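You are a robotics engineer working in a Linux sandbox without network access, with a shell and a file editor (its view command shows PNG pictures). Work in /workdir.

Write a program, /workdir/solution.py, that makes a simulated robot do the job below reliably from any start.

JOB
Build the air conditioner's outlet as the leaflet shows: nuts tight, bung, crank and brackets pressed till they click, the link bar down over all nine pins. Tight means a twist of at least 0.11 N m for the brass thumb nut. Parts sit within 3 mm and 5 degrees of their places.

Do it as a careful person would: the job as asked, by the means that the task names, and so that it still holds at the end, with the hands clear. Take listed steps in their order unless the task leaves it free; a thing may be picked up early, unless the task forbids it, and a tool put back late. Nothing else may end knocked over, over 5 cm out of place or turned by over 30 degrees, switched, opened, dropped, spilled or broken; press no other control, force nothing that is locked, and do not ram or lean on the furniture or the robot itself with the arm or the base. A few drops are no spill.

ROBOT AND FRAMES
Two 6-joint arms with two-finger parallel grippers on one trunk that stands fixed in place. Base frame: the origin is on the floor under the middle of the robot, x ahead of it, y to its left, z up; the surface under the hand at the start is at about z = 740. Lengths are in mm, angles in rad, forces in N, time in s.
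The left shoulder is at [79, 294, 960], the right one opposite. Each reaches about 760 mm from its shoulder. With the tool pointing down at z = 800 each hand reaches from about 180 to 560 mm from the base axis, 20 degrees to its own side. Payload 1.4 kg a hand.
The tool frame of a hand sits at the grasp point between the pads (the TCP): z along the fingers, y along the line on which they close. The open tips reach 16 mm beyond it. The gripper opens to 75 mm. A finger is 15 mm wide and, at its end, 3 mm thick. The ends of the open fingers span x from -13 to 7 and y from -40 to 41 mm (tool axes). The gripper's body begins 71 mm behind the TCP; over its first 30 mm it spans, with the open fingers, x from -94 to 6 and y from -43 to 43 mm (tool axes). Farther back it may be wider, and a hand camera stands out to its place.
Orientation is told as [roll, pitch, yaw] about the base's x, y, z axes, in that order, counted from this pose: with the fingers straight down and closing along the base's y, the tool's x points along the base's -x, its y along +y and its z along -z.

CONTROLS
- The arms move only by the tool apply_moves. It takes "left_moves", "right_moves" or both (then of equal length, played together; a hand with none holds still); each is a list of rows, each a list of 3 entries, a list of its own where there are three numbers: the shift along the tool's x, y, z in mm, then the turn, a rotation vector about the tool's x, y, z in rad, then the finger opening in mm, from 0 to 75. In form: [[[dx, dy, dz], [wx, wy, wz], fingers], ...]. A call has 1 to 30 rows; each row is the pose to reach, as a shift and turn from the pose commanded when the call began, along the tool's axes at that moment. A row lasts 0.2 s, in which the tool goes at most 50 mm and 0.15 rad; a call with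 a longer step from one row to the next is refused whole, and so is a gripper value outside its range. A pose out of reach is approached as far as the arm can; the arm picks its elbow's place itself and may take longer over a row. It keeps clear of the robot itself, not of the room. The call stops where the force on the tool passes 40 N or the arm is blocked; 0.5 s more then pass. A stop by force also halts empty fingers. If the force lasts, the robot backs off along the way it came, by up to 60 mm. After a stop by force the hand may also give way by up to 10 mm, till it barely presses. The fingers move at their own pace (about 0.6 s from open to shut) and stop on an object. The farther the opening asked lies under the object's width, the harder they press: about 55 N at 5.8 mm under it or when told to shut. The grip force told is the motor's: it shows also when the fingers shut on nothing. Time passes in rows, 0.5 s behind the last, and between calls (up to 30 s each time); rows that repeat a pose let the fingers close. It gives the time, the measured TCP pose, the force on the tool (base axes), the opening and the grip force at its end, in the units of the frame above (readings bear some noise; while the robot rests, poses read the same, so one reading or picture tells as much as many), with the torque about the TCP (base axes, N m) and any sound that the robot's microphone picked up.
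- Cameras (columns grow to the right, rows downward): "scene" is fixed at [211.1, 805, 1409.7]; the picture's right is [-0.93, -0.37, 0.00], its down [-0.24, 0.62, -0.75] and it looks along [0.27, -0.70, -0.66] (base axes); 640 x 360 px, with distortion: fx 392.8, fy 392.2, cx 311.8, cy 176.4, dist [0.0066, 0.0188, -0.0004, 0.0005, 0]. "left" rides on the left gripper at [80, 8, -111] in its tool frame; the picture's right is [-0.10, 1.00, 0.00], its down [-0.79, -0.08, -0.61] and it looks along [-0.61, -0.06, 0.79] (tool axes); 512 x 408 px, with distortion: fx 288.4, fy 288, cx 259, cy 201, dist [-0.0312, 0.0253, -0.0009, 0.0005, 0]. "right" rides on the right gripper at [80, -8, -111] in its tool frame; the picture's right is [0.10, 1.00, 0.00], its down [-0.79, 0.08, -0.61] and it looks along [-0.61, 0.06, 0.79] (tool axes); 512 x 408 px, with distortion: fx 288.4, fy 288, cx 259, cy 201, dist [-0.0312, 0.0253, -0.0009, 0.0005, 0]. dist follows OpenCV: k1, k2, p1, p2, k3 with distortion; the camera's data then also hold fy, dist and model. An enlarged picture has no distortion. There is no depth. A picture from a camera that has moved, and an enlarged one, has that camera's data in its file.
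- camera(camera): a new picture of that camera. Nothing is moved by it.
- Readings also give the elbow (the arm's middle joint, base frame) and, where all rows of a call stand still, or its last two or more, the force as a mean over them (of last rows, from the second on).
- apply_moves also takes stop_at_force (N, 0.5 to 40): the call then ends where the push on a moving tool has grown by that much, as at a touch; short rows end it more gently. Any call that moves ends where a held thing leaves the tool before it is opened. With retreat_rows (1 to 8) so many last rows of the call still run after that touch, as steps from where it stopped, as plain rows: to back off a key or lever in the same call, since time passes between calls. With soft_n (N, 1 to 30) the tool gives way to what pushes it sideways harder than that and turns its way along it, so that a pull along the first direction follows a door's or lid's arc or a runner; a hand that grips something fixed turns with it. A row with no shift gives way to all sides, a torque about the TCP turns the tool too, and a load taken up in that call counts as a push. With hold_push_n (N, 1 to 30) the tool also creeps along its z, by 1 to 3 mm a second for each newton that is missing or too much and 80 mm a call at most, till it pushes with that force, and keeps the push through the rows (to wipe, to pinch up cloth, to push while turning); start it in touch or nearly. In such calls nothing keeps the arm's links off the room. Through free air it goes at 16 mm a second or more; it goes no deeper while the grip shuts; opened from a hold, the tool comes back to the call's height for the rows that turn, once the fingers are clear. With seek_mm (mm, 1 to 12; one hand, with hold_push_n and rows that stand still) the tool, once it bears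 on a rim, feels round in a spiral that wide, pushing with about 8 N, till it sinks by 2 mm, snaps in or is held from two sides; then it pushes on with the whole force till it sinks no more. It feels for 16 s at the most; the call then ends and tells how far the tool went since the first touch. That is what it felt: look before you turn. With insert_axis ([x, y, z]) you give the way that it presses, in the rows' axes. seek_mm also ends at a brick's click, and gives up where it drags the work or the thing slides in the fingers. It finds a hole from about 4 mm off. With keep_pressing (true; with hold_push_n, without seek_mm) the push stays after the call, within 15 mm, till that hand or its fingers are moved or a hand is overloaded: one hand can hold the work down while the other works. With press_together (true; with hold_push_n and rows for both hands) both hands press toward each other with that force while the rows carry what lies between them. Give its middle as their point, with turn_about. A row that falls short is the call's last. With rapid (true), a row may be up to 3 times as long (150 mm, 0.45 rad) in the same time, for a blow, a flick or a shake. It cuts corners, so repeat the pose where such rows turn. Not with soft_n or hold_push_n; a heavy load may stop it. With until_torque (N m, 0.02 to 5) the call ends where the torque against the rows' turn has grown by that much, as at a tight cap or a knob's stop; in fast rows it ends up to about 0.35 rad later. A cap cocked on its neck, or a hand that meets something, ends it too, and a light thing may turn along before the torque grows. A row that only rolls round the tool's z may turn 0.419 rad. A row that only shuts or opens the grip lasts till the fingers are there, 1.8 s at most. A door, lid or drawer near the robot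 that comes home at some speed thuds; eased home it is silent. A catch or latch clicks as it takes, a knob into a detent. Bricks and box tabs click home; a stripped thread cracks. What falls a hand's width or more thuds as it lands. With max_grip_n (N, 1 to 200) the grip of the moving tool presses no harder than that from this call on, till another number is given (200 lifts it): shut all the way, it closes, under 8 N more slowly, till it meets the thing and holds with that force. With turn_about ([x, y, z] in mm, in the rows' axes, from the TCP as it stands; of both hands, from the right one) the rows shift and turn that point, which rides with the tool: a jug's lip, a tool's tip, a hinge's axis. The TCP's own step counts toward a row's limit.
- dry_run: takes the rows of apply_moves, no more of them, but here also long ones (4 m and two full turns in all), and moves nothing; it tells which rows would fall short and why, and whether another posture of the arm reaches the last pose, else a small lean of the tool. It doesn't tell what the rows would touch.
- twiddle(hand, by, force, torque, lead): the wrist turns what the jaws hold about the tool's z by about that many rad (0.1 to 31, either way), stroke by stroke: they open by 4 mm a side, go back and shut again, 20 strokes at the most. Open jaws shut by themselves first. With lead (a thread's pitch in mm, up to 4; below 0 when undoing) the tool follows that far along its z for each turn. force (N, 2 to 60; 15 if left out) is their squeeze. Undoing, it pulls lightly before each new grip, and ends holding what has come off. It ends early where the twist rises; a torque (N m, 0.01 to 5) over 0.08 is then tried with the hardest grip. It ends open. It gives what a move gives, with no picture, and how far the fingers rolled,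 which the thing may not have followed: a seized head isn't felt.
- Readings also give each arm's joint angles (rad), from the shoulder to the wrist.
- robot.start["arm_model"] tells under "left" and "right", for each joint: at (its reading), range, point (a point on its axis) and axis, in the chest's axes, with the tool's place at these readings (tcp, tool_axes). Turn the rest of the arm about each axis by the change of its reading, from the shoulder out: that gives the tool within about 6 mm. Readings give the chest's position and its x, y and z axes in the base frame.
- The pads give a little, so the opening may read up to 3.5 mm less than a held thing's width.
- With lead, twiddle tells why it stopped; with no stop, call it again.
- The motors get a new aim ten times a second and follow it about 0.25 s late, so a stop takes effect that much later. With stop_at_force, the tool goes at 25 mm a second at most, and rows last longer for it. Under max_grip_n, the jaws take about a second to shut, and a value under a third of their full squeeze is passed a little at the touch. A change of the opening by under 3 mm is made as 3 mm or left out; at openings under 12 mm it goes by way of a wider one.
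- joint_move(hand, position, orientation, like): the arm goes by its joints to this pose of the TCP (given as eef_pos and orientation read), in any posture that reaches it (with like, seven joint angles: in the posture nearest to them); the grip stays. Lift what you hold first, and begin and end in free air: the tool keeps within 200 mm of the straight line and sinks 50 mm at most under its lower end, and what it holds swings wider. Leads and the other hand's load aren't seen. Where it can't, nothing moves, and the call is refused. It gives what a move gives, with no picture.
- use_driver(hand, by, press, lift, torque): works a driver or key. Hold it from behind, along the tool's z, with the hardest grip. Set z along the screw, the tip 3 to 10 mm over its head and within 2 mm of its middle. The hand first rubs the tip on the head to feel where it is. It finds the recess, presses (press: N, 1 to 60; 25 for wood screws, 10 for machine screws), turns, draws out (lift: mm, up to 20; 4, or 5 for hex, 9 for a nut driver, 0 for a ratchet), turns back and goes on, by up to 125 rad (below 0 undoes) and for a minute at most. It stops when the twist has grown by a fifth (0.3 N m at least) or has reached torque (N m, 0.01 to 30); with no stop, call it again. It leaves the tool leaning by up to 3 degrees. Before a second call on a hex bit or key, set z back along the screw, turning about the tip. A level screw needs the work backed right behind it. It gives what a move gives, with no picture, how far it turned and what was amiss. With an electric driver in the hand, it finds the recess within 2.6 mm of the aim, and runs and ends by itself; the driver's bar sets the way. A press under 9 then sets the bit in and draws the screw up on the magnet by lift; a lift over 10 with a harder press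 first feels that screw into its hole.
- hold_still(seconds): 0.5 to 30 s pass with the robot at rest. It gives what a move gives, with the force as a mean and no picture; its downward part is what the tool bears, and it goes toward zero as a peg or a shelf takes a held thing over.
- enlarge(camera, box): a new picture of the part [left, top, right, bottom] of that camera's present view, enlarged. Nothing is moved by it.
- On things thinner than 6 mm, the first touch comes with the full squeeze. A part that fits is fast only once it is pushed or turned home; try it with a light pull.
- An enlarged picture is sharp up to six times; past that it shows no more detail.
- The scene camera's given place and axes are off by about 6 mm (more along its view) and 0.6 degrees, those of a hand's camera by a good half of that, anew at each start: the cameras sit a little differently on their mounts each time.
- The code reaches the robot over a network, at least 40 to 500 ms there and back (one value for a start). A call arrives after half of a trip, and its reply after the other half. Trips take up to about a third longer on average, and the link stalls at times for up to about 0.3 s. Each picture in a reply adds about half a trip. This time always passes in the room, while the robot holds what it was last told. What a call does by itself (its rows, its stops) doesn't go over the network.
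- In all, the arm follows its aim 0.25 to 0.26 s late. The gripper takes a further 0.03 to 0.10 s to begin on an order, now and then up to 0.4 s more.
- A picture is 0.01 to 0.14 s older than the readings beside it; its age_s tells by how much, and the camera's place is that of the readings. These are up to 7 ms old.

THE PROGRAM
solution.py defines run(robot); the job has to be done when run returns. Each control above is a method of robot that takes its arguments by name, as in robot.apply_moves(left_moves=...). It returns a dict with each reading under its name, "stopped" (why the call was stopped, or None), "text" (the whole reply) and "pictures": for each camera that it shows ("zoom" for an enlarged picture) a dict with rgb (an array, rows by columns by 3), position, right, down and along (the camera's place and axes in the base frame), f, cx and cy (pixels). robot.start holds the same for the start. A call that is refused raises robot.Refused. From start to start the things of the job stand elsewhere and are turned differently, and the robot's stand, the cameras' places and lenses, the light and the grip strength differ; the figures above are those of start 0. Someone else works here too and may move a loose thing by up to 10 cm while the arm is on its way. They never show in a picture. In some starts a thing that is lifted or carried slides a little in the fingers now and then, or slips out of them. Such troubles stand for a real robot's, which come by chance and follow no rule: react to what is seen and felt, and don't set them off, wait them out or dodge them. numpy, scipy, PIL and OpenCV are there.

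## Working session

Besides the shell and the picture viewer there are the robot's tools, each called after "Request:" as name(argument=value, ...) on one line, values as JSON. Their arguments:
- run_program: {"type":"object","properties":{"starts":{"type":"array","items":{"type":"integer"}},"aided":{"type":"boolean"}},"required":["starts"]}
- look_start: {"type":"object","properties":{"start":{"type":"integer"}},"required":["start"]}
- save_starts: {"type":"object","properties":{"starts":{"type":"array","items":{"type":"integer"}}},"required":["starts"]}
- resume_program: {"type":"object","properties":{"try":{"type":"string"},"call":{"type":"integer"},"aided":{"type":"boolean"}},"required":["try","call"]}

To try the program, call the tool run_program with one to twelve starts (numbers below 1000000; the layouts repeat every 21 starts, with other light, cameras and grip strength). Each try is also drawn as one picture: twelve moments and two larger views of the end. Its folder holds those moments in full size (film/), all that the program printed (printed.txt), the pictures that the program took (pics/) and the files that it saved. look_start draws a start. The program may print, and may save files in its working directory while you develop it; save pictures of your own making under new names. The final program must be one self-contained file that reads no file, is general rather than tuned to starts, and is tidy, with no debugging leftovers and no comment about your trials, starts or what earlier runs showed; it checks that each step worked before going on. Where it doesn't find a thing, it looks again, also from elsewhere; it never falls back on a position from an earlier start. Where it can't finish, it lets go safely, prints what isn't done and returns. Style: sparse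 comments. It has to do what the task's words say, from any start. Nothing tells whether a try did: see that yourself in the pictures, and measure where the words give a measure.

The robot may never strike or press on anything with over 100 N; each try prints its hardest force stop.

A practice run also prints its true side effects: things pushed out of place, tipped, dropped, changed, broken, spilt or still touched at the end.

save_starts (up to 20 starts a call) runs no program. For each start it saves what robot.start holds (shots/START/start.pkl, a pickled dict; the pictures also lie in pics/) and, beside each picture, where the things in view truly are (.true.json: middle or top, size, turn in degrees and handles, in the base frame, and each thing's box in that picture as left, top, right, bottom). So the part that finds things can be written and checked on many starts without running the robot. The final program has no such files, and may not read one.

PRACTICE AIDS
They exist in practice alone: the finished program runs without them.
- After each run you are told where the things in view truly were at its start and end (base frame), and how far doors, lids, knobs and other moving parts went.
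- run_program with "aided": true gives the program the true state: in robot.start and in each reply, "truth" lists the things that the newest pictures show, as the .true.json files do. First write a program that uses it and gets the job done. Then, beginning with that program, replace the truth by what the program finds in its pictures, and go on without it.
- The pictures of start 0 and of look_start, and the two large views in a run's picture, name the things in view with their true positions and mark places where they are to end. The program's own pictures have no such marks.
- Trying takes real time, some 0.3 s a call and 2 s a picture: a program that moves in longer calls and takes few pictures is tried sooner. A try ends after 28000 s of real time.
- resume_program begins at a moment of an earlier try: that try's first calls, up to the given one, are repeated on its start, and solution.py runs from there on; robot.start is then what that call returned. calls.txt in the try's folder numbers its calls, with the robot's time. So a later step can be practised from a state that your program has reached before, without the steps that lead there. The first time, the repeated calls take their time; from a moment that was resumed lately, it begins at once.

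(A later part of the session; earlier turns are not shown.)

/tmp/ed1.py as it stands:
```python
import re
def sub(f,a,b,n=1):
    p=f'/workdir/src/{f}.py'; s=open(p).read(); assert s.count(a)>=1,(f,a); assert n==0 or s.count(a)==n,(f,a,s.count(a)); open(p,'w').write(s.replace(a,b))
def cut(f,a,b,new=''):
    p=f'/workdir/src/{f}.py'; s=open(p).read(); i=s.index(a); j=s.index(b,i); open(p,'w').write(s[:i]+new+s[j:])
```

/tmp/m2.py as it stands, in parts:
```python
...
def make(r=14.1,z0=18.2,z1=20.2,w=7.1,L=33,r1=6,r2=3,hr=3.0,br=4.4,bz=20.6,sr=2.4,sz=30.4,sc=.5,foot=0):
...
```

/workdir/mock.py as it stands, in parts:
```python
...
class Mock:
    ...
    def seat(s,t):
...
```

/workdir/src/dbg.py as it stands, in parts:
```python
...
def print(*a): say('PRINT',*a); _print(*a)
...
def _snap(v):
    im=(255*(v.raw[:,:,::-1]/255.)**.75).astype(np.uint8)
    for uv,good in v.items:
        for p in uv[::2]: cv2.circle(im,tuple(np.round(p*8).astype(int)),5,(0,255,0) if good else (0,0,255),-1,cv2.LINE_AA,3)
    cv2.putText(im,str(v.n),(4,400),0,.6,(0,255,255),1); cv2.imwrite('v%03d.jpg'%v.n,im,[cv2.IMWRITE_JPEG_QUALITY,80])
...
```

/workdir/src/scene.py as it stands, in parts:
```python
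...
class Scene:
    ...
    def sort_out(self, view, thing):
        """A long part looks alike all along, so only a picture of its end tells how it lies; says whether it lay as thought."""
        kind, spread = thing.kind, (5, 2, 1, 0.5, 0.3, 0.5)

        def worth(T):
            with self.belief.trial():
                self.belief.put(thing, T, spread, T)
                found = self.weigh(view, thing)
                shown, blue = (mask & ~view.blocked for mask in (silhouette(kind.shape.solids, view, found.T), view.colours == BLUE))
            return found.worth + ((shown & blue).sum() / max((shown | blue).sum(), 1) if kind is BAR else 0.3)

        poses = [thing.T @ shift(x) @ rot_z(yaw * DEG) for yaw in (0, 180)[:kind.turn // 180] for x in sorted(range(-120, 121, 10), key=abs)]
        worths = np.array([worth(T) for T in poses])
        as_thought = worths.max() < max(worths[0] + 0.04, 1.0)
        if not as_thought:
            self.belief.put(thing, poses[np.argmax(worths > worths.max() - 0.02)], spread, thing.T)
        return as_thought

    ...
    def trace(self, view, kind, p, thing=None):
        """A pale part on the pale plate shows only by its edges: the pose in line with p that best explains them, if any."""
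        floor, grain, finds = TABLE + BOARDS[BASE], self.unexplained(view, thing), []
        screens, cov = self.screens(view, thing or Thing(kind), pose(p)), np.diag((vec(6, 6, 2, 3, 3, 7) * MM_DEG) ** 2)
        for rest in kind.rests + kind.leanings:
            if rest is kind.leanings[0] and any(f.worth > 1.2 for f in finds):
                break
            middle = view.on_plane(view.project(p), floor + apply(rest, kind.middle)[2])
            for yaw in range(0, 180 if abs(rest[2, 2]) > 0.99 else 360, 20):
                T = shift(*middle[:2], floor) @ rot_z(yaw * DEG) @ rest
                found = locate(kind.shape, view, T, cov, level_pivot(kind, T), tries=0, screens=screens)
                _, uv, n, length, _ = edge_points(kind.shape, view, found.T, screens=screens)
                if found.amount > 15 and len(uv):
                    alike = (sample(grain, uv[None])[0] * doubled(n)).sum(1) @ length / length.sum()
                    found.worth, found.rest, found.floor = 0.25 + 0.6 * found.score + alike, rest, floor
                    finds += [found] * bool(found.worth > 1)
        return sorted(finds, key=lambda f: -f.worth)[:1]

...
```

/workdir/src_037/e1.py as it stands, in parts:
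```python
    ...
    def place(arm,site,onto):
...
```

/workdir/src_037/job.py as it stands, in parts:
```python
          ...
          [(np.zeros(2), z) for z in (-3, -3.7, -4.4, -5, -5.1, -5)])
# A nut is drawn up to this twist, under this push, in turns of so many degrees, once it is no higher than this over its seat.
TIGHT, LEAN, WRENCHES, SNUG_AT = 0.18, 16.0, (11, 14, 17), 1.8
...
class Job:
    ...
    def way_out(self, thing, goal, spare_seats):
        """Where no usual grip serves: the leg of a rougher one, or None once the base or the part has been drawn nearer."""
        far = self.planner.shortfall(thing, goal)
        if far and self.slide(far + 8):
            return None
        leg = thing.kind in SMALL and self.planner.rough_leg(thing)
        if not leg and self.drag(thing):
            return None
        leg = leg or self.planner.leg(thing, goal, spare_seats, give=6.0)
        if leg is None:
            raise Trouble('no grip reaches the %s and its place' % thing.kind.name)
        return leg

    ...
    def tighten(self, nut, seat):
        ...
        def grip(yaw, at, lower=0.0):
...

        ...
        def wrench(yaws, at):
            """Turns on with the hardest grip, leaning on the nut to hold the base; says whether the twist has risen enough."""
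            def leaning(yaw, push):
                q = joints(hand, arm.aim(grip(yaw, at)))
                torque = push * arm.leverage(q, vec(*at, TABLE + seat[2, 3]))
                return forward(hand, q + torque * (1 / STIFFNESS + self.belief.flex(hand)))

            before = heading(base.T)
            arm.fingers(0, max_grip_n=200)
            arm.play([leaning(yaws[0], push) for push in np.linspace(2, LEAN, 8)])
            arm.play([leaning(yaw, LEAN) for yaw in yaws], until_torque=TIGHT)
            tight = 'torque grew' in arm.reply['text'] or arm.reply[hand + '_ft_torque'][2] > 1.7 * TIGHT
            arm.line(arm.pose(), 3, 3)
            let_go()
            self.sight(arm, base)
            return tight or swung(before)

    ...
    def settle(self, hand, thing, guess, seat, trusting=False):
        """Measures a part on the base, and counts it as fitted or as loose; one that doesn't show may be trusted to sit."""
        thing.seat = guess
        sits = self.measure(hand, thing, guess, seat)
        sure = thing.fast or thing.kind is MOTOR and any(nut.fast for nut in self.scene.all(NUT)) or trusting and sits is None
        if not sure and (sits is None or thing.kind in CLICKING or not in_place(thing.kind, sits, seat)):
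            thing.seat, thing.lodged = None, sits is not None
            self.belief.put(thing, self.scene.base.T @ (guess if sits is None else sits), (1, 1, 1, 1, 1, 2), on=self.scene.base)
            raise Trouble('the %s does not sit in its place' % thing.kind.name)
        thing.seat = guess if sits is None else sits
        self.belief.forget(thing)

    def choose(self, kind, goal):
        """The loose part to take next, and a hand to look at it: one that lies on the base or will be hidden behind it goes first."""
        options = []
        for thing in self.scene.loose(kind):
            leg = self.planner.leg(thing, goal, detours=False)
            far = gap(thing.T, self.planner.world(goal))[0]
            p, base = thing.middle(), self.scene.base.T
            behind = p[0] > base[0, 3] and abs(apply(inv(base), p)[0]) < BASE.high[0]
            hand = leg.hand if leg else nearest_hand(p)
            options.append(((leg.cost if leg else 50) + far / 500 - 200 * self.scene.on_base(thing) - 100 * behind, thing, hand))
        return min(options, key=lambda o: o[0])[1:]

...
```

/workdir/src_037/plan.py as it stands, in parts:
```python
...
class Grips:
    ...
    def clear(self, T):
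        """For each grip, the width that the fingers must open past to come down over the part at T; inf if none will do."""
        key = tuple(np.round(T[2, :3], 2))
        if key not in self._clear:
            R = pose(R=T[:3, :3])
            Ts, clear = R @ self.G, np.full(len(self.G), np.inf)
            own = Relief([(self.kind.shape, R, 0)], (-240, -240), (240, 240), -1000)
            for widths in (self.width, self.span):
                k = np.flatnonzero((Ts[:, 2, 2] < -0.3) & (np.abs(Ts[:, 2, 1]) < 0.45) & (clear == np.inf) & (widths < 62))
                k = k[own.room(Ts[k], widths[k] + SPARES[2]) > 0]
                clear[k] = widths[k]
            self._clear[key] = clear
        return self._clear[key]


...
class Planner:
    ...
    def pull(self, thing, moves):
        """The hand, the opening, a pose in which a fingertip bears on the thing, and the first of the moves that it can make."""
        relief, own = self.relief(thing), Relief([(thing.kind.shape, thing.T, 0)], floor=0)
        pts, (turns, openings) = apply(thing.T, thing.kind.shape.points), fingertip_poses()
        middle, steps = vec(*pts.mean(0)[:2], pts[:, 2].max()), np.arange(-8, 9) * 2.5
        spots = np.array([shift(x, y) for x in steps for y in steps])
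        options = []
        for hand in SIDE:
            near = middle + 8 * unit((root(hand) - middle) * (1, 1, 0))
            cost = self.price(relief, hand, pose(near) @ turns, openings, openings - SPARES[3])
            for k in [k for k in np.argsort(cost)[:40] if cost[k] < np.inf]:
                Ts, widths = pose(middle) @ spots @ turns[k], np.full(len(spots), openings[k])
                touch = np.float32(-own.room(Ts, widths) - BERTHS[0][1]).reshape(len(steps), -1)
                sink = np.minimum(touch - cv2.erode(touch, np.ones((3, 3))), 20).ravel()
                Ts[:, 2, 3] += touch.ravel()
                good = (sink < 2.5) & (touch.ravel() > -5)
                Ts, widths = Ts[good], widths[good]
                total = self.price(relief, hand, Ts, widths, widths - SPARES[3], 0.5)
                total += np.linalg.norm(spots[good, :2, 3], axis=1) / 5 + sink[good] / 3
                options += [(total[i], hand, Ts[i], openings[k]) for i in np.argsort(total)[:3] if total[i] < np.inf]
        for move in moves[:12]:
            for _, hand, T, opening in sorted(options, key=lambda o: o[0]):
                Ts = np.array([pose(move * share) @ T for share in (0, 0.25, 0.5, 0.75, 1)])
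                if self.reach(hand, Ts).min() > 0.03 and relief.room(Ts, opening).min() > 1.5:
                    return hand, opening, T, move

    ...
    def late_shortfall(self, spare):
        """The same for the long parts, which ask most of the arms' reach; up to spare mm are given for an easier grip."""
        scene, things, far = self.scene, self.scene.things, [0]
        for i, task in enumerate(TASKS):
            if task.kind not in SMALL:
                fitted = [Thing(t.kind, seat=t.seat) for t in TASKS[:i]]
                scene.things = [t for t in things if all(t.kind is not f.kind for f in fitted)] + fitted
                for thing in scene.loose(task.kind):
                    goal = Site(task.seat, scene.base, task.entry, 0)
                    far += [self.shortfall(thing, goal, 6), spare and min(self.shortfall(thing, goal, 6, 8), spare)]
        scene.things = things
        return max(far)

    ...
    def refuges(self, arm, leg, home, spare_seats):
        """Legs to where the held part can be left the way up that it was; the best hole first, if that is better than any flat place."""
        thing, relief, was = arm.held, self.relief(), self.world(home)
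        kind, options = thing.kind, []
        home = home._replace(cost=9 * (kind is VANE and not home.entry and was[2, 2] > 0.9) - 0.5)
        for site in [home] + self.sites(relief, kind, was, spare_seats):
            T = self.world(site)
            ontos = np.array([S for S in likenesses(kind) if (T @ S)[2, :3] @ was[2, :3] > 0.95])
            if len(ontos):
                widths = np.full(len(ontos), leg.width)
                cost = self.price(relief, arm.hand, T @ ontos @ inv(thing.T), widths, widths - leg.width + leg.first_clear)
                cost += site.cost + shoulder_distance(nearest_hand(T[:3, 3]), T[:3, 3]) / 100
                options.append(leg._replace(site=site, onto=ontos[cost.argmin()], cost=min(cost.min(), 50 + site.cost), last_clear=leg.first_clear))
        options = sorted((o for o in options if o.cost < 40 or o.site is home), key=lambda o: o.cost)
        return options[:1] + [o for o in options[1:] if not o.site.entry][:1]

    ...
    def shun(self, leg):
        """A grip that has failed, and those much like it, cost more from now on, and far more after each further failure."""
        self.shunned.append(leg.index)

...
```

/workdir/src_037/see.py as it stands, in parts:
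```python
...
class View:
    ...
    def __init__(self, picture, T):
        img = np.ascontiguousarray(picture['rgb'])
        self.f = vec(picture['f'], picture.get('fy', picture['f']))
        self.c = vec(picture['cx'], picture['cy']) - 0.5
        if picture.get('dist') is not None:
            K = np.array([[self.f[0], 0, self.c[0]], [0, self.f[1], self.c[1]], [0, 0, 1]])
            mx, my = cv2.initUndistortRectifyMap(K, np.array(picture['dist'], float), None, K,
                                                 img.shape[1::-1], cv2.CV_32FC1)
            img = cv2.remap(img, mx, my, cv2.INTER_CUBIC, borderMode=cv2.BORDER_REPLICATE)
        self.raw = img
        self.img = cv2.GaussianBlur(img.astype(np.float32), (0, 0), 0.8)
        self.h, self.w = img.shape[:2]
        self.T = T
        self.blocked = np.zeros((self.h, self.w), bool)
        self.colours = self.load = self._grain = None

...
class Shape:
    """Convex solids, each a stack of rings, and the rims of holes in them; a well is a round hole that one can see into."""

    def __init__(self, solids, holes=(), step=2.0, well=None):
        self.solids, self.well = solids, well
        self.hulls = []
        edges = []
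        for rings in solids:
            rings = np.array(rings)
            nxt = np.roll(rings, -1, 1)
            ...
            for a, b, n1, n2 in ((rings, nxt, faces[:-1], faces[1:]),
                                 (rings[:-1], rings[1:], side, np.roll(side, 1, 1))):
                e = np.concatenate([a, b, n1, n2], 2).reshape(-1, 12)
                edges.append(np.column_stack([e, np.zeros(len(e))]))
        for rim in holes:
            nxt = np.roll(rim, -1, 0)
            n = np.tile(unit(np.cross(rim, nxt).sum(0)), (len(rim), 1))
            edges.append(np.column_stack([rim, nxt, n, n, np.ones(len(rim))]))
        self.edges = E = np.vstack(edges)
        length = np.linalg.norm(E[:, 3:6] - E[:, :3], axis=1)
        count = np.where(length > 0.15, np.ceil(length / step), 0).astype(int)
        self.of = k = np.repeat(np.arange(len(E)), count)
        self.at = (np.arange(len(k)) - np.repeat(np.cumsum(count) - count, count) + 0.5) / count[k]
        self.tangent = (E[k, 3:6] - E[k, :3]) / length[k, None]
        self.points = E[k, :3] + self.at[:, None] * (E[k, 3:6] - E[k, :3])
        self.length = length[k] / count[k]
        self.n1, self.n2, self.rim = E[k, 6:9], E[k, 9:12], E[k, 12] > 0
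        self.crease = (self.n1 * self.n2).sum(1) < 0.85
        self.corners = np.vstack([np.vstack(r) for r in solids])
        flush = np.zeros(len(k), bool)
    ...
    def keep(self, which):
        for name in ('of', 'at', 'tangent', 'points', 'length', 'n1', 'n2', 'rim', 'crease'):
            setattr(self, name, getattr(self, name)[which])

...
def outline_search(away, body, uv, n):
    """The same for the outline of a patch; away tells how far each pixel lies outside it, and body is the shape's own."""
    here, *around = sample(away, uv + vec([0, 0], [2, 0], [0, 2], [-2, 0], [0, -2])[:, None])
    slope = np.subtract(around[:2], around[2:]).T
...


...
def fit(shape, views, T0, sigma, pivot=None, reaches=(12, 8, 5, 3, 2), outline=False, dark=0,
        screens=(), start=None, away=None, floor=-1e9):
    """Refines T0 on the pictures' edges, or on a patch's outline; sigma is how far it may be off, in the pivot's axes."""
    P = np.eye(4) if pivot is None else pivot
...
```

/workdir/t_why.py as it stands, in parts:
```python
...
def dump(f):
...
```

```bash
cd /workdir && cp -r src /tmp/src_pre && cat > /tmp/e.py <<'E'
exec(open('/tmp/ed1.py').read())
sub('see',"        self.raw = img\n","")
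sub('see',"self.edges = E = np.vstack","E = np.vstack")
sub('see',"self.of = k = np.repeat","k = np.repeat")
sub('see',"self.at = (np.arange(len(k))","at = (np.arange(len(k))")
sub('see',"E[k, :3] + self.at[:, None]","E[k, :3] + at[:, None]")
sub('see',"('of', 'at', 'tangent',","('tangent',")
sub('dbg',"im=(255*(v.raw[:,:,::-1]/255.)**.75)","im=(255*(v.img[:,:,::-1].clip(0,255)/255.)**.75)")
D=[('see',"Convex solids, each a stack of rings, and the rims of holes in them; a well is a round hole that one can see into.","Convex solids, each a stack of rings, and the rims of holes in them; a well is a hole one can see into."),
('see',"The same for the outline of a patch; away tells how far each pixel lies outside it, and body is the shape's own.","The same for a patch's outline; away tells how far each pixel lies outside it, body is the shape's own."),
('see',"Refines T0 on the pictures' edges, or on a patch's outline; sigma is how far it may be off, in the pivot's axes.","Refines T0 on the pictures' edges or a patch's outline; sigma is how far it may be off, in the pivot's axes."),
('scene',"A long part looks alike all along, so only a picture of its end tells how it lies; says whether it lay as thought.","Only a picture of its end tells how a long part lies; says whether it lay as thought."),
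('scene',"A pale part on the pale plate shows only by its edges: the pose in line with p that best explains them, if any.","A pale part on the pale plate shows only by its edges: the pose in line with p that best explains them."),
('plan',"For each grip, the width that the fingers must open past to come down over the part at T; inf if none will do.","For each grip, the width that the fingers must open past to come down over the part at T, or inf."),
('plan',"The hand, the opening, a pose in which a fingertip bears on the thing, and the first of the moves that it can make.","The hand, the opening, a pose with a fingertip on the thing, and the first of the moves that it can make."),
('plan',"The same for the long parts, which ask most of the arms' reach; up to spare mm are given for an easier grip.","The same for the long parts, which need most reach; up to spare mm are given for an easier grip."),
('plan',"Legs to where the held part can be left the way up that it was; the best hole first, if that is better than any flat place.","Legs to where the held part can be left the way up that it was; a hole first, if it beats every flat place."),
('plan',"A grip that has failed, and those much like it, cost more from now on, and far more after each further failure.","A grip that has failed, and those much like it, cost more with each failure."),
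('job',"# A nut is drawn up to this twist, under this push, in turns of so many degrees, once it is no higher than this over its seat.","# A nut is drawn up to this twist, under this push, in turns of so many degrees, once it is this near its seat."),
('job',"Where no usual grip serves: the leg of a rougher one, or None once the base or the part has been drawn nearer.","Where no usual grip serves: the leg of a rougher one, or None once base or part has been drawn nearer."),
('job',"Turns on with the hardest grip, leaning on the nut to hold the base; says whether the twist has risen enough.","Turns on with the hardest grip, leaning on the nut to hold the base; says whether it came tight."),
('job',"Measures a part on the base, and counts it as fitted or as loose; one that doesn't show may be trusted to sit.","Measures a part on the base and counts it as fitted or loose; a hidden one may be trusted to sit."),
('job',"The loose part to take next, and a hand to look at it: one that lies on the base or will be hidden behind it goes first.","The loose part to take next, and a hand to look at it; parts on the base or behind it go first.")]
for f,a,b in D: sub(f,a,b)
E
python /tmp/e.py; grep -n "\.at\b" src/{see,parts,belief,arm,scene,plan,job}.py
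cat > /tmp/wrap.py <<'E'
import tokenize,io,ast,sys
LIM=120
def breaks(src,ln):
    """candidates (col, depth, indent) inside brackets on line ln"""
    stack=[]; out=[]; toks=list(tokenize.generate_tokens(io.StringIO(src).readline))
    for i,t in enumerate(toks):
        if t.start[0]==ln and stack and toks[i-1].end[0]==ln:
            p=toks[i-1]; kind=None
            if t.type==tokenize.NAME and t.string=='for': kind=0
            elif t.type==tokenize.NAME and t.string in('if','or'): kind=.5
            elif t.type==tokenize.NAME and t.string in('else','and'): kind=1
            elif p.string==',' and t.string not in ')]}': kind=.7
            elif p.string in('+','-','|','&') and p.type==tokenize.OP and t.start[1]>p.end[1]: kind=1.5
            elif p.string in('*','@','/') and p.type==tokenize.OP and t.start[1]>p.end[1]: kind=2.5
            if kind is not None: out.append((t.start[1],len(stack)*3+kind,stack[-1]))
        if t.type==tokenize.OP and t.string in '([{': stack.append(t.end[1])
        elif t.type==tokenize.OP and t.string in ')]}': stack.pop()
    return out
for f in 'kin see parts belief arm scene plan job'.split():
    p=f'/workdir/src/{f}.py'; src=open(p).read(); ref=ast.dump(ast.parse(src)); L=src.split('\n'); i=0
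    while i<len(L):
        l=L[i]
        if len(l)>LIM:
            src='\n'.join(L); C=[(w,-c,ind) for c,w,ind in breaks(src,i+1) if c-1<=LIM and ind+len(l)-c<=LIM and c-ind>12]
            if C and min(C)[0]<7.6:
                w,c,ind=min(C); c=-c; L[i:i+1]=[l[:c].rstrip(),' '*ind+l[c:]]
                if '-v' in sys.argv: print(L[i]); print(L[i+1])
            else: print('HAND',f,i+1,l)
        i+=1
    src='\n'.join(L); assert ast.dump(ast.parse(src))==ref
    if '-w' in sys.argv: open(p,'w').write(src)
E
python /tmp/wrap.py -v
```

```text
src/see.py:299:    np.add.at(stencil, tuple((corner - lo).T[::-1]), doubled(n) * (weight / weight.sum())[:, None])
                    d, g = edge_search(view.img, uv, n, reach,
                                       np.where(shape.rim[k], 1 if dark <= 0 else -1, dark * contour))
                share = 0.5 + 0.5 * np.average(sample(tint.astype(np.float32), inner)[0],
                                               weights=length[contour] + 1e-6)
            shifts = slides(view, uv, n, length * np.where(contour | shape.rim[k], 1, 0.4), spread,
                            min(1 + 0.6 * rest, 6))
    return Shape([turned([(2.7, 0), (3.88, 1.3), (3.88, 9.85)]), rod(9, 9.85, 11.85),
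                  moved(ACROSS, slab(blade, -1.24, 1.24)),
    prongs = [[level(oblong(d - 5.9, 5.9 - d, y + d - 4.8, y + 4.8 - d), z)
               for d, z in ((0, 22.2), (0, 32.9), (2.1, 35))]
    return Shape([rod(6.3, 0, 4.75), turned([(9.92, 4.75), (9.92, 13.05), (9.2, 14)])], [level(circle(2.8, 16), 14)],
                 step=1)
    return Shape([moved(ACROSS, slab(section, -186, 186)), block(186, 203, -5, 5, 0, 6),
                  block(-203, -186, -5, 5, 0, 6)])
VANE_BLOCK = Kind('vane block', vane_block_shape(), WOOD, turn=180, blur=(0.2, 0.2, 0.2, 0.1, 0.1, 0.1),
                  scale_blur=0.003)
HAND arm 99             far, turn = np.max([gap(forward(self.hand, qa + (qb - qa) * t), forward(self.hand, qa + (qb - qa) * (t + 0.1)))
    for colour, lo, hi, least in ((BRASS, 34, 62, 0.6), (ORANGE, 15, 28, 0.65), (ORANGE, 15, 26, 0.55),
                                  (RED, -15, 15, 0.5),
    _, patch = cv2.connectedComponents(((out == BRASS) | (hue >= 27) & (hue < 34) & (sat > 0.75) &
                                        (val > 0.06)).astype(np.uint8))
HAND scene 142             gain = 1.12 + 0.03 * wider.surprise + 0.01 * np.linalg.norm(wider.update[2][3:]) / DEG if wary else thing.held
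            if wider.worth > max(found.worth + better, least,
                                 0.6) and wider.worth * wider.amount > gain * found.worth * found.amount:
                shown, blue = (mask & ~view.blocked
                               for mask in (silhouette(kind.shape.solids, view, found.T), view.colours == BLUE))
        poses = [thing.T @ shift(x) @ rot_z(yaw * DEG) for yaw in (0, 180)[:kind.turn // 180]
                 for x in sorted(range(-120, 121, 10), key=abs)]
        spread = (25, 25, 2, 2, 2, 4) if kind is LEAFLET else (14, 4, 5, 1.5, 1, 2) if aloft else (20, 20, 1.5, 0.5,
                                                                                                   0.5, 4)
                mask &= sample(np.pad(self.table(), 1).astype(np.uint8),
                               (p[..., 1::-1] - (GRID_Y[0], GRID_X[0])) / CELL + 1) > 0
                known &= ~silhouette(other.kind.shape.solids, view, other.T,
                                     view.f[0] / (25 if other.kind is LEAFLET else 110))
                    masks.append((cv2.morphologyEx(np.uint8(index == i), cv2.MORPH_OPEN, disc(max(thin / mm, 1))),
                                  thin + 1))
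                    ground = [MAT] + [t.kind.colour
                                      for t, inside in self.beneath(p) if inside > -40 and t.kind.colour != colour]
        outside, inside = (cv2.distanceTransform(m.astype(np.uint8), cv2.DIST_L2, 3)
                           for m in (~blob.patch, blob.patch | ~blob.known))
        pts = apply(self.base.T,
                    np.stack(np.meshgrid(np.arange(-204, 205, 2), np.arange(-62, 63, 2), [5]), -1)[:, :, 0])
                if any(f.worth > 1.3
                       and (silhouette(k.shape.solids, view, f.T) & blob.patch).sum() > 0.3 * blob.patch.sum()
                mistaken = [p for k, p in self.mistaken
                            if k is kind and np.linalg.norm(thing.middle() - p) < 0.8 * kind.radius + 8]
                least = min(0.9 + 0.2 * len(mistaken),
                            1.3) if self.missing(kind) else 1.25 + 0.2 * len(mistaken) if apart else np.inf
        blobs = [b for b in self.blobs(view, kind.colour, thing)
                 if np.linalg.norm((b.p - thing.middle())[:2]) < kind.radius + 25]
            [level(oblong(62, 86, -22, 22), -103), level(oblong(66, 98, -22, 22), -122),
             level(oblong(40, 80, -22, 22), -150)],
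                cv2.fillConvexPoly(self.height, np.int32((apply(T, shape.well)[:, :2] - self.low)[:, ::-1] * 16),
                                   TABLE + 4, shift=4)
            cv2.fillConvexPoly(mask, cv2.convexHull(np.int32((corners[:, :2] - self.low - at)[:, ::-1] * 16)), 1,
                               shift=4)
        i = np.clip((pts[..., :2] - (self.low - 0.5).astype(np.float32)).astype(np.int32), 0,
                    np.array(self.height.shape) - 1)
            half = (np.broadcast_to(openings, len(Ts))[i:i + 500, None, None] * CLOUD_SIDE[:, None] /
                    2).astype(np.float32)
            out[i:i + 500] = self.over(CLOUD @ T[:, :3, :3].transpose(0, 2, 1) + T[:, None, :3, 3] +
                                       half * T[:, None, :3, 1], grade)
    CRANK: [((0, 0, z), 13, STANDING, (0, 30, 60, 84, 96, 120, 150), 0) for z in (13, 17, 21, 29)] +
         [((0, 0, 17.5), 35, LYING, [0], 2)] +
    VANE: [((0, y, z), 2.5, STANDING, [0], abs(y) / 30)
           for y, z in ((2, 46), (-3, 42), (-8, 40), (-13, 38), (-18, 35), (11, 42), (15, 36))] +
          [((0, -1.7, z), 46.2, STANDING, [90], 1.5) for z in (25, 35)] +
         [((0, 0, 4.5), 7.8, STANDING, range(0, 180, 30), 3)] +
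          [((x * s, -1.7, 23), 46.2, STANDING, [90 + 5 * s], 2 + x / 2) for s in (1, -1)
           for x in (-1.5, -0.5, 0.5, 1.5, 2.5)],
                for pitch in sorted({*range(-180, 180, 10), -135, -45, 45, 55, 65,
                                     135}) if kind in SMALL else range(-50, 51, 5):
                            extra += 1.5 * any(abs(np.ptp(self.shut(near - 2 * way)) - nominal) > 1.2
                                               for way in (UP, -G[2, :3]))
        return np.minimum(np.minimum(16 - z, 7 - x),
                          (x - np.interp(z, (-54, -33, -11.4, 16), (-96, -49, -26, -5.5))) * 0.8)
                k = np.flatnonzero((Ts[:, 2, 2] < -0.3) & (np.abs(Ts[:, 2, 1]) < 0.45) & (clear == np.inf) &
                                   (widths < 62))
                                                               ((3, 0), (25, 0), (40, 0), (52, 0), (58, 30), (65, 30)),
                                                               (1, -1)):
        cost = weight * (np.arccos(np.clip(-Ts[:, 2, 2], -1, 1)) / 0.75) ** 2 + np.interp(ease, (0.045, 0.1, 0.17),
                                                                                          (2.3, 0.6, 0))
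        up, down = ([within(joints(hand, arm.aim(raised(T, rise))))
                     for rise in np.linspace(0, need, math.ceil(need / 25) + 1)]
        for wish in [(x, y * s) for x, y in ((330, 300), (450, 300), (330, 70), (450, 70))
                     for s in (1, -1)] * bool(len(cells)):
            sites += [Site(shift(115, y, 4.7) @ rot_z(math.pi / 2), b, 10.3, 0.3) for b in self.scene.all(PARTS_BLOCK)
                      for y in (-25, 25)]
HAND plan 527         """Legs to where the held part can be left the way up that it was; a hole first, if it beats every flat place."""
                cost = self.price(relief, arm.hand, T @ ontos @ inv(thing.T), widths,
                                  widths - leg.width + leg.first_clear)
                options.append(leg._replace(site=site, onto=ontos[cost.argmin()], cost=min(cost.min(), 50 + site.cost),
                                            last_clear=leg.first_clear))
        return sum((np.abs(Gs - G)[:, :3, :3].max((1, 2)) < 0.1 for h, G in self.shunned if h == hand),
                   np.zeros(len(Gs))) ** 2
        for yaw, pitch, roll, ahead in itertools.product(range(-180, 180, 10), (-30, -15, 0, 15, 30, 45, 55),
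                                                         (0, -15, 15),
            T = lowest = aimed(thing.middle() + apply(rot_z(yaw * DEG), (ahead, 0, -3)), yaw, pitch,
                               roll) @ shift(z=-11)
                unsure = sum(abs(np.ptp(Grips.shut(local - 2 * way)) - width) > 1.2
                             for way in vec(T[2, :3], (1, 0, 0), (-1, 0, 0)))
        sites = np.array([pose(spot) @ rot_z(a * DEG) @ lying for spot in self.clearings(relief, kind.radius + 5)
                          for a in range(0, 360, 30)])
                options.append(Leg(hand, Gs[i], widths[i], apply(Gs[i], (0, 0, 11)),
                                   Site(there[total.argmin()], None, 0, 0),
            last, last_like = self.prices(relief, kind, raised(end, LEFT_AT[kind]), weight=4.0
                                          if kind in CLICKING else 2.0)
                    fee = np.array([s.cost + sum(gap(self.world(s), T)[0] for T in (now, end)) / 700
                                    for s in between])[:, None, None]
                        onward = np.minimum(onward, (cost + carry + (cost + onward).min(0)).min((1, 2), keepdims=True) +
                                            fee)
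                    total, sites, there = total + list(first + carry + cost +
                                                       onward), sites + between, there + list(which)
                   total[s][h, g], grips.clear(thing.T @ S)[g], grips.clear(self.world(sites[s]) @ onto)[g],
                   (list(SIDE)[h], grips.G[g]))
    foot = level(oblong(kind.low[0], kind.high[0], kind.low[1], kind.high[1]) * (1 if kind in (BAR, LOUVRE) else 0.5),
                 0)
            if (thing.lodged or kind not in SMALL or guessed) and self.scene.see(view, thing, 0.62
                                                                                 if guessed else 0.7).good:
        height = min(relief.over(apply(T @ arm.held.T, arm.held.kind.shape.points), 0),
                     relief.room(T[None], arm.width)[0])
HAND job 425         sticks = thing.kind in CLICKING and leg.site.anchor is self.scene.base and math.hypot(x, y) < 3 and z < leg.site.entry - 2.5
        return next((t for t in self.scene.all(task.kind) if t.seat is not None and gap(t.seat, task.seat)[0] < 12),
                    None)
HAND job 630         sure = thing.fast or thing.kind is MOTOR and any(nut.fast for nut in self.scene.all(NUT)) or trusting and sits is None
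            self.belief.put(thing, self.scene.base.T @ (guess if sits is None else sits), (1, 1, 1, 1, 1, 2),
                            on=self.scene.base)
            options.append(((leg.cost if leg else 50) + far / 500 - 200 * self.scene.on_base(thing) - 100 * behind,
                            thing, hand))
```

```bash
cd /workdir && sed -n '14,24p;78,120p;128,142p;178,186p;241,247p;527,548p;566,606p' src/plan.py; echo ------; sed -n 95,103p src/arm.py; echo -----; sed -n 280,292p src/scene.py
```

```text
def gripper_cloud():
    """Points on the shut gripper, the side that each opens to, and the grade of berth that it needs."""
    groups = [(skin(s, (4, 7, 12)[i % 3]), 1 - 2 * (i // 3), i % 3) for i, s in enumerate(finger_solids(0))]
    bulk = [block(-96, 8, -46, 46, -92, -52), block(-96, 8, -1, 1, -53, -52), block(-75, -13, -30, 30, -195, -92),
            [level(oblong(62, 86, -22, 22), -103), level(oblong(66, 98, -22, 22), -122), level(oblong(40, 80, -22, 22), -150)],
            block(0, 60, -8, 8, -128, -116)]
    groups += [(skin(s, 15), 0, 2) for s in bulk]
    return (np.vstack([g[0] for g in groups]).astype(np.float32),
            *(np.concatenate([np.full(len(g[0]), g[k]) for g in groups]) for k in (1, 2)))
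    def room(self, Ts, openings, more=0, least=0):
        """The same for the gripper at each of the tool poses."""
        out = np.zeros(len(Ts))
        grade = np.clip(CLOUD_GRADE + more, least, len(BERTHS) - 1)
        for i in range(0, len(Ts), 500):
            T = Ts[i:i + 500].astype(np.float32)
            half = (np.broadcast_to(openings, len(Ts))[i:i + 500, None, None] * CLOUD_SIDE[:, None] / 2).astype(np.float32)
            out[i:i + 500] = self.over(CLOUD @ T[:, :3, :3].transpose(0, 2, 1) + T[:, None, :3, 3] + half * T[:, None, :3, 1], grade)
        return out


# ---------------------------------------------------------------- grips

ALL_ROUND = range(0, 180, 15)
STANDING, LYING = np.eye(4), rot_y(math.pi / 2)
NUT_GRIP, NUT_OPENING = 9.8, 29.0
PADS = (((0, 0, 8.5), 0.0), ((1, 0, 12.5), 0.3), ((3, 0, 14), 0.8))
# Where a part can be held: the point between the pads, about how wide it is there,
# the headings of the closing line in the given axes, and a cost.
HOLDS = {
    BUNG: [((0, 0, 13.5), 17, STANDING, [90], 0), ((0, 0, 15), 17, STANDING, [90], 0.3)],
    NUT: [((0, 0, NUT_GRIP), 19.8, STANDING, [90], 0)],
    MOTOR: [((0, 0, z), 28.2, STANDING, range(60, 121, 10), c) for z, c in ((11, 0), (15.5, 0.6))] +
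           [((0, 0, 27.5), 5, STANDING, ALL_ROUND, 2)],
    CRANK: [((0, 0, z), 13, STANDING, (0, 30, 60, 84, 96, 120, 150), 0) for z in (13, 17, 21, 29)] + [((0, 0, 17.5), 35, LYING, [0], 2)] +
           [((x, 7.55, 32), 28.1, STANDING, [90], 1.2 + abs(x) / 3) for x in (-1, 0, 1)],
    BRACKET: [((x, 0, z), 30, STANDING, [90], abs(x) / 5) for x in (-2, 0, 2) for z in (19, 28)] +
             [((0, y, z), 11.8, STANDING, [0], c) for y, z, c in ((0, 18, 0), (10, 28, 0.5), (-10, 28, 0.5))] +
             [((x, y * s, z), w, LYING, [90 + a * s for a in angles], 2) for x in (-1.5, 1.5) for s in (1, -1)
              for y, z, w, angles in ((0, 22.6, 38.5, (30, 40)), (2.6, 18.2, 41.5, (53, 63)), (7, 17.5, 35, (90,)))],
    VANE: [((0, y, z), 2.5, STANDING, [0], abs(y) / 30) for y, z in ((2, 46), (-3, 42), (-8, 40), (-13, 38), (-18, 35), (11, 42), (15, 36))] +
          [((0, 17, z), 4.4, STANDING, ALL_ROUND, 7) for z in (60, 62.3)] +
          [((0, -1.7, z), 46.2, STANDING, [90], 1.5) for z in (25, 35)] + [((0, 0, 4.5), 7.8, STANDING, range(0, 180, 30), 3)] +
          [((x * s, -1.7, 23), 46.2, STANDING, [90 + 5 * s], 2 + x / 2) for s in (1, -1) for x in (-1.5, -0.5, 0.5, 1.5, 2.5)],
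    BAR: [((x, 0, z), w, STANDING, [a], c + abs(x) / 45) for x in (-111.5, -31.5, 48.5)
          for z, w, a, c in ((6, 13.9, 90, 0), (9, 23.4, 0, 0.6), (10, 23.4, 0, 1))],
    LOUVRE: [((x, 0, 1), 42, STANDING, [90], abs(x) / 40) for x in range(-100, 101, 5)],
    BASE: [((x, RAIL_Y, 11), 22, STANDING, [90], abs(x) / 100) for x in range(-165, 100, 40)] +
          [((x, 61.8, 15), 3.2, STANDING, [90], 0.5 + abs(x) / 100) for x in range(-165, 100, 40)] +
          [((x, y, 11), 18, STANDING, [0], 2.5) for x, y in SOCKETS]}
SPARES = (14.0, 9.0, 6.0, 4.5)
# How far over its seat a part may be when the fingers open.
LEFT_AT = {BUNG: -1.5, MOTOR: 1.5, NUT: 5.0, CRANK: -1.0, VANE: 1.0, BAR: 1.0, BRACKET: -1.5, LOUVRE: 1.0}
        rows = []
        for centre, nominal, axes, headings, cost in HOLDS[kind]:
            pts = kind.shape.points[np.linalg.norm(kind.shape.points - centre, axis=1) < 130]
            for yaw in [a - 90 + flip for a in headings for flip in (0, 180)[:2 if kind.turn == 360 else 1]]:
                for pitch in sorted({*range(-180, 180, 10), -135, -45, 45, 55, 65, 135}) if kind in SMALL else range(-50, 51, 5):
                    for pad, extra in PADS:
                        G = pose(centre) @ axes @ aimed((0, 0, 0), yaw, pitch) @ pose(-vec(*pad))
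                        local = apply(inv(G), pts)
                        near = local[np.abs(local[:, 1]) < nominal / 2 + 25]
                        low, high = self.shut(near)
                        if abs(high - low - nominal) < 1.2:
                            extra += 1.5 * any(abs(np.ptp(self.shut(near - 2 * way)) - nominal) > 1.2 for way in (UP, -G[2, :3]))
                            G = G @ shift(y=(low + high) / 2)
                            span = 2 * np.abs(local[:, 1] - (low + high) / 2).max()
                            rows.append((G, high - low, span, apply(G, pad), cost + extra))
def fingertip_poses():
    """Tool poses that bring the lowest point of the fingertips to the origin, and the opening in each."""
    rows = []
    for yaw, pitch, (roll, opening), side in itertools.product(range(-180, 180, 15), (-30, -15, 0, 15, 30, 40, 48, 55),
                                                               ((3, 0), (25, 0), (40, 0), (52, 0), (58, 30), (65, 30)), (1, -1)):
        R = aimed((0, 0, 0), yaw, pitch, roll * side)
        tips = apply(R, (CLOUD + np.outer(CLOUD_SIDE, (0, opening / 2, 0)))[CLOUD[:, 2] > 10])
        rows += [(pose(-tips[tips[:, 2].argmin()]) @ R, opening)] * (tilt(R) < 70 * DEG)
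    return map(np.array, zip(*rows))

    def price(self, relief, hand, Ts, widths, clears, weight=1.0):
        """What it costs to hold something with each of these tool poses; inf where it can't be done."""
        ease = self.reach(hand, Ts)
        cost = weight * (np.arccos(np.clip(-Ts[:, 2, 2], -1, 1)) / 0.75) ** 2 + np.interp(ease, (0.045, 0.1, 0.17), (2.3, 0.6, 0))
        cost[ease < 0.045] = np.inf
        for openings, more, fine in ((clears + SPARES[3], 0, np.inf), (widths, 0, np.inf), (clears + SPARES[2], 0, 1.0),
    def shun(self, leg):
        """A grip that has failed, and those much like it, cost more with each failure."""
        self.shunned.append(leg.index)

    def dislike(self, hand, Gs):
        return sum((np.abs(Gs - G)[:, :3, :3].max((1, 2)) < 0.1 for h, G in self.shunned if h == hand), np.zeros(len(Gs))) ** 2

    def pinches(self, thing, relief):
        """Tool poses, as low as there is room, at which the fingers would shut on the part; with width and cost."""
        pts, rows = apply(thing.T, thing.kind.shape.points), []
        own = Relief([(thing.kind.shape, thing.T, 0)], floor=0)
        for yaw, pitch, roll, ahead in itertools.product(range(-180, 180, 10), (-30, -15, 0, 15, 30, 45, 55), (0, -15, 15),
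                                                         (-16, -8, 0, 8, 16)):
            T = lowest = aimed(thing.middle() + apply(rot_z(yaw * DEG), (ahead, 0, -3)), yaw, pitch, roll) @ shift(z=-11)
            width = min(np.ptp(pts @ T[:3, 1]), 60)
            for _ in range(3):
                T = raised(lowest, max(0.2 - relief.room(np.array([lowest] * 2), width + vec(0, SPARES[2])).min(), 0))
                local = apply(inv(T), pts)
                low, high = Grips.shut(local)
                lowest, T, width = *(A @ shift(y=(low + high) / 2) for A in (lowest, T)), high - low
            if 2 < width < 68 and own.room(T[None], width + SPARES[2])[0] > 0:
                near = local[Grips.rim(local) > 1.2]
            cost = costs + self.price(relief, hand, Ts, widths, widths) + 3 * self.dislike(hand, Gs)
            for i in [i for i in np.argsort(cost)[:5] if cost[i] < np.inf]:
                drop = max(1 - bare.room((lying @ Gs[i])[None], widths[i] + SPARES[0])[0], 0)
                there, width = raised(sites, drop), np.full(len(sites), widths[i])
                total = cost[i] + drop / 3 + self.price(relief, hand, there @ Gs[i], width, width)
                total += np.abs([shoulder_distance(hand, T[:3, 3]) - 350 for T in there]) / 50
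                options.append(Leg(hand, Gs[i], widths[i], apply(Gs[i], (0, 0, 11)), Site(there[total.argmin()], None, 0, 0),
                                   np.eye(4), total.min(), widths[i], widths[i], (hand, Gs[i])))
        return min((leg for leg in options if leg.cost < np.inf), key=lambda leg: leg.cost, default=None)

    def leg(self, thing, goal, spare_seats=(), detours=True, give=0.0):
        """The first pick and place of the cheapest way to bring the part to the goal.

        With give, the fingertips may come to rest on what lies around the part, that much short of their grip."""
        kind, relief = thing.kind, self.relief(thing)
        grips, like = self.grips(kind), likenesses(kind)
        now, end = upright(kind, thing.T), self.world(goal)
        with relief.lowered(give):
            first, first_like = self.prices(relief, kind, now)
        with relief.lowered(1.5 * (kind is BAR)):
            last, last_like = self.prices(relief, kind, raised(end, LEFT_AT[kind]), weight=4.0 if kind in CLICKING else 2.0)
        last += 2 * grips.cost * (kind in CLICKING)
        carry = np.array([grips.cost + 2.5 + self.dislike(hand, grips.G) for hand in SIDE])
        total, sites, there = [first + carry + last], [goal], [last_like]
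        if total[0].min() > 9 and detours and first.min() < np.inf and last.min() < np.inf:
            between = self.sites(relief, kind, now, spare_seats)
            for only in (np.isfinite(first) | np.isfinite(last), None):
                if between and min(t.min() for t in total) > (9 if only is not None else 18):
                    cost, which = map(np.array, zip(*[self.prices(relief, kind, self.world(s), only) for s in between]))
                    fee = np.array([s.cost + sum(gap(self.world(s), T)[0] for T in (now, end)) / 700 for s in between])[:, None, None]
                    onward = (cost + carry + last).min((1, 2), keepdims=True) + fee
                    for _ in range(2 * (only is None)):
                        onward = np.minimum(onward, (cost + carry + (cost + onward).min(0)).min((1, 2), keepdims=True) + fee)
                    total, sites, there = total + list(first + carry + cost + onward), sites + between, there + list(which)
        s, h, g = np.unravel_index(np.argmin(total), np.shape(total))
        if total[s][h, g] == np.inf:
            return None
        S, onto = inv(thing.T) @ now @ like[first_like[h, g]], like[there[s][h, g]]
        return Leg(list(SIDE)[h], S @ grips.G[g], grips.width[g], apply(S, grips.centre[g]), sites[s], onto @ inv(S),
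                   total[s][h, g], grips.clear(thing.T @ S)[g], grips.clear(self.world(sites[s]) @ onto)[g], (list(SIDE)[h], grips.G[g]))
------
    def swing(self, qs, stir=0, opening=None):
        """Goes by the joints through the postures qs."""
        poses, qa = [], joints(self.hand, self.sent)
        for qb in qs:
            far, turn = np.max([gap(forward(self.hand, qa + (qb - qa) * t), forward(self.hand, qa + (qb - qa) * (t + 0.1)))
                                for t in np.arange(10) / 10], 0)
            n = int(max(far / 4.0, turn / 0.0135)) + 1
            poses += [forward(self.hand, qa + (qb - qa) * (i + 1) / n) for i in range(n)]
            qa = qb
-----
            for i in np.flatnonzero(stats[1:, 4] > 20) + 1:
                p = view.on_plane(middles[i], TABLE + (35 if colour == DARK else 10))
                mm = apply(inv(view.T), p)[2] / view.f[0]
                area, length = stats[i, 4] * mm * mm, stats[i, 2:4].max() * mm
                if not 0 < mm * view.f[0] < 650 or self.inside(p) < -20 or not 70 < area < 6000:
                    continue
                if length > 85 and thin < 3:
                    # A part's patch may hang together with the line of some edge.
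                    masks.append((cv2.morphologyEx(np.uint8(index == i), cv2.MORPH_OPEN, disc(max(thin / mm, 1))), thin + 1))
                if area < 3500 and length < 100 and shoulder_distance(nearest_hand(p), p) < 800:
                    away = cv2.distanceTransform((index != i).astype(np.uint8), cv2.DIST_L2, 3)
                    ground = [MAT] + [t.kind.colour for t, inside in self.beneath(p) if inside > -40 and t.kind.colour != colour]
                    around = (away > 3) & (away < 4 + 8 / mm) & known
```

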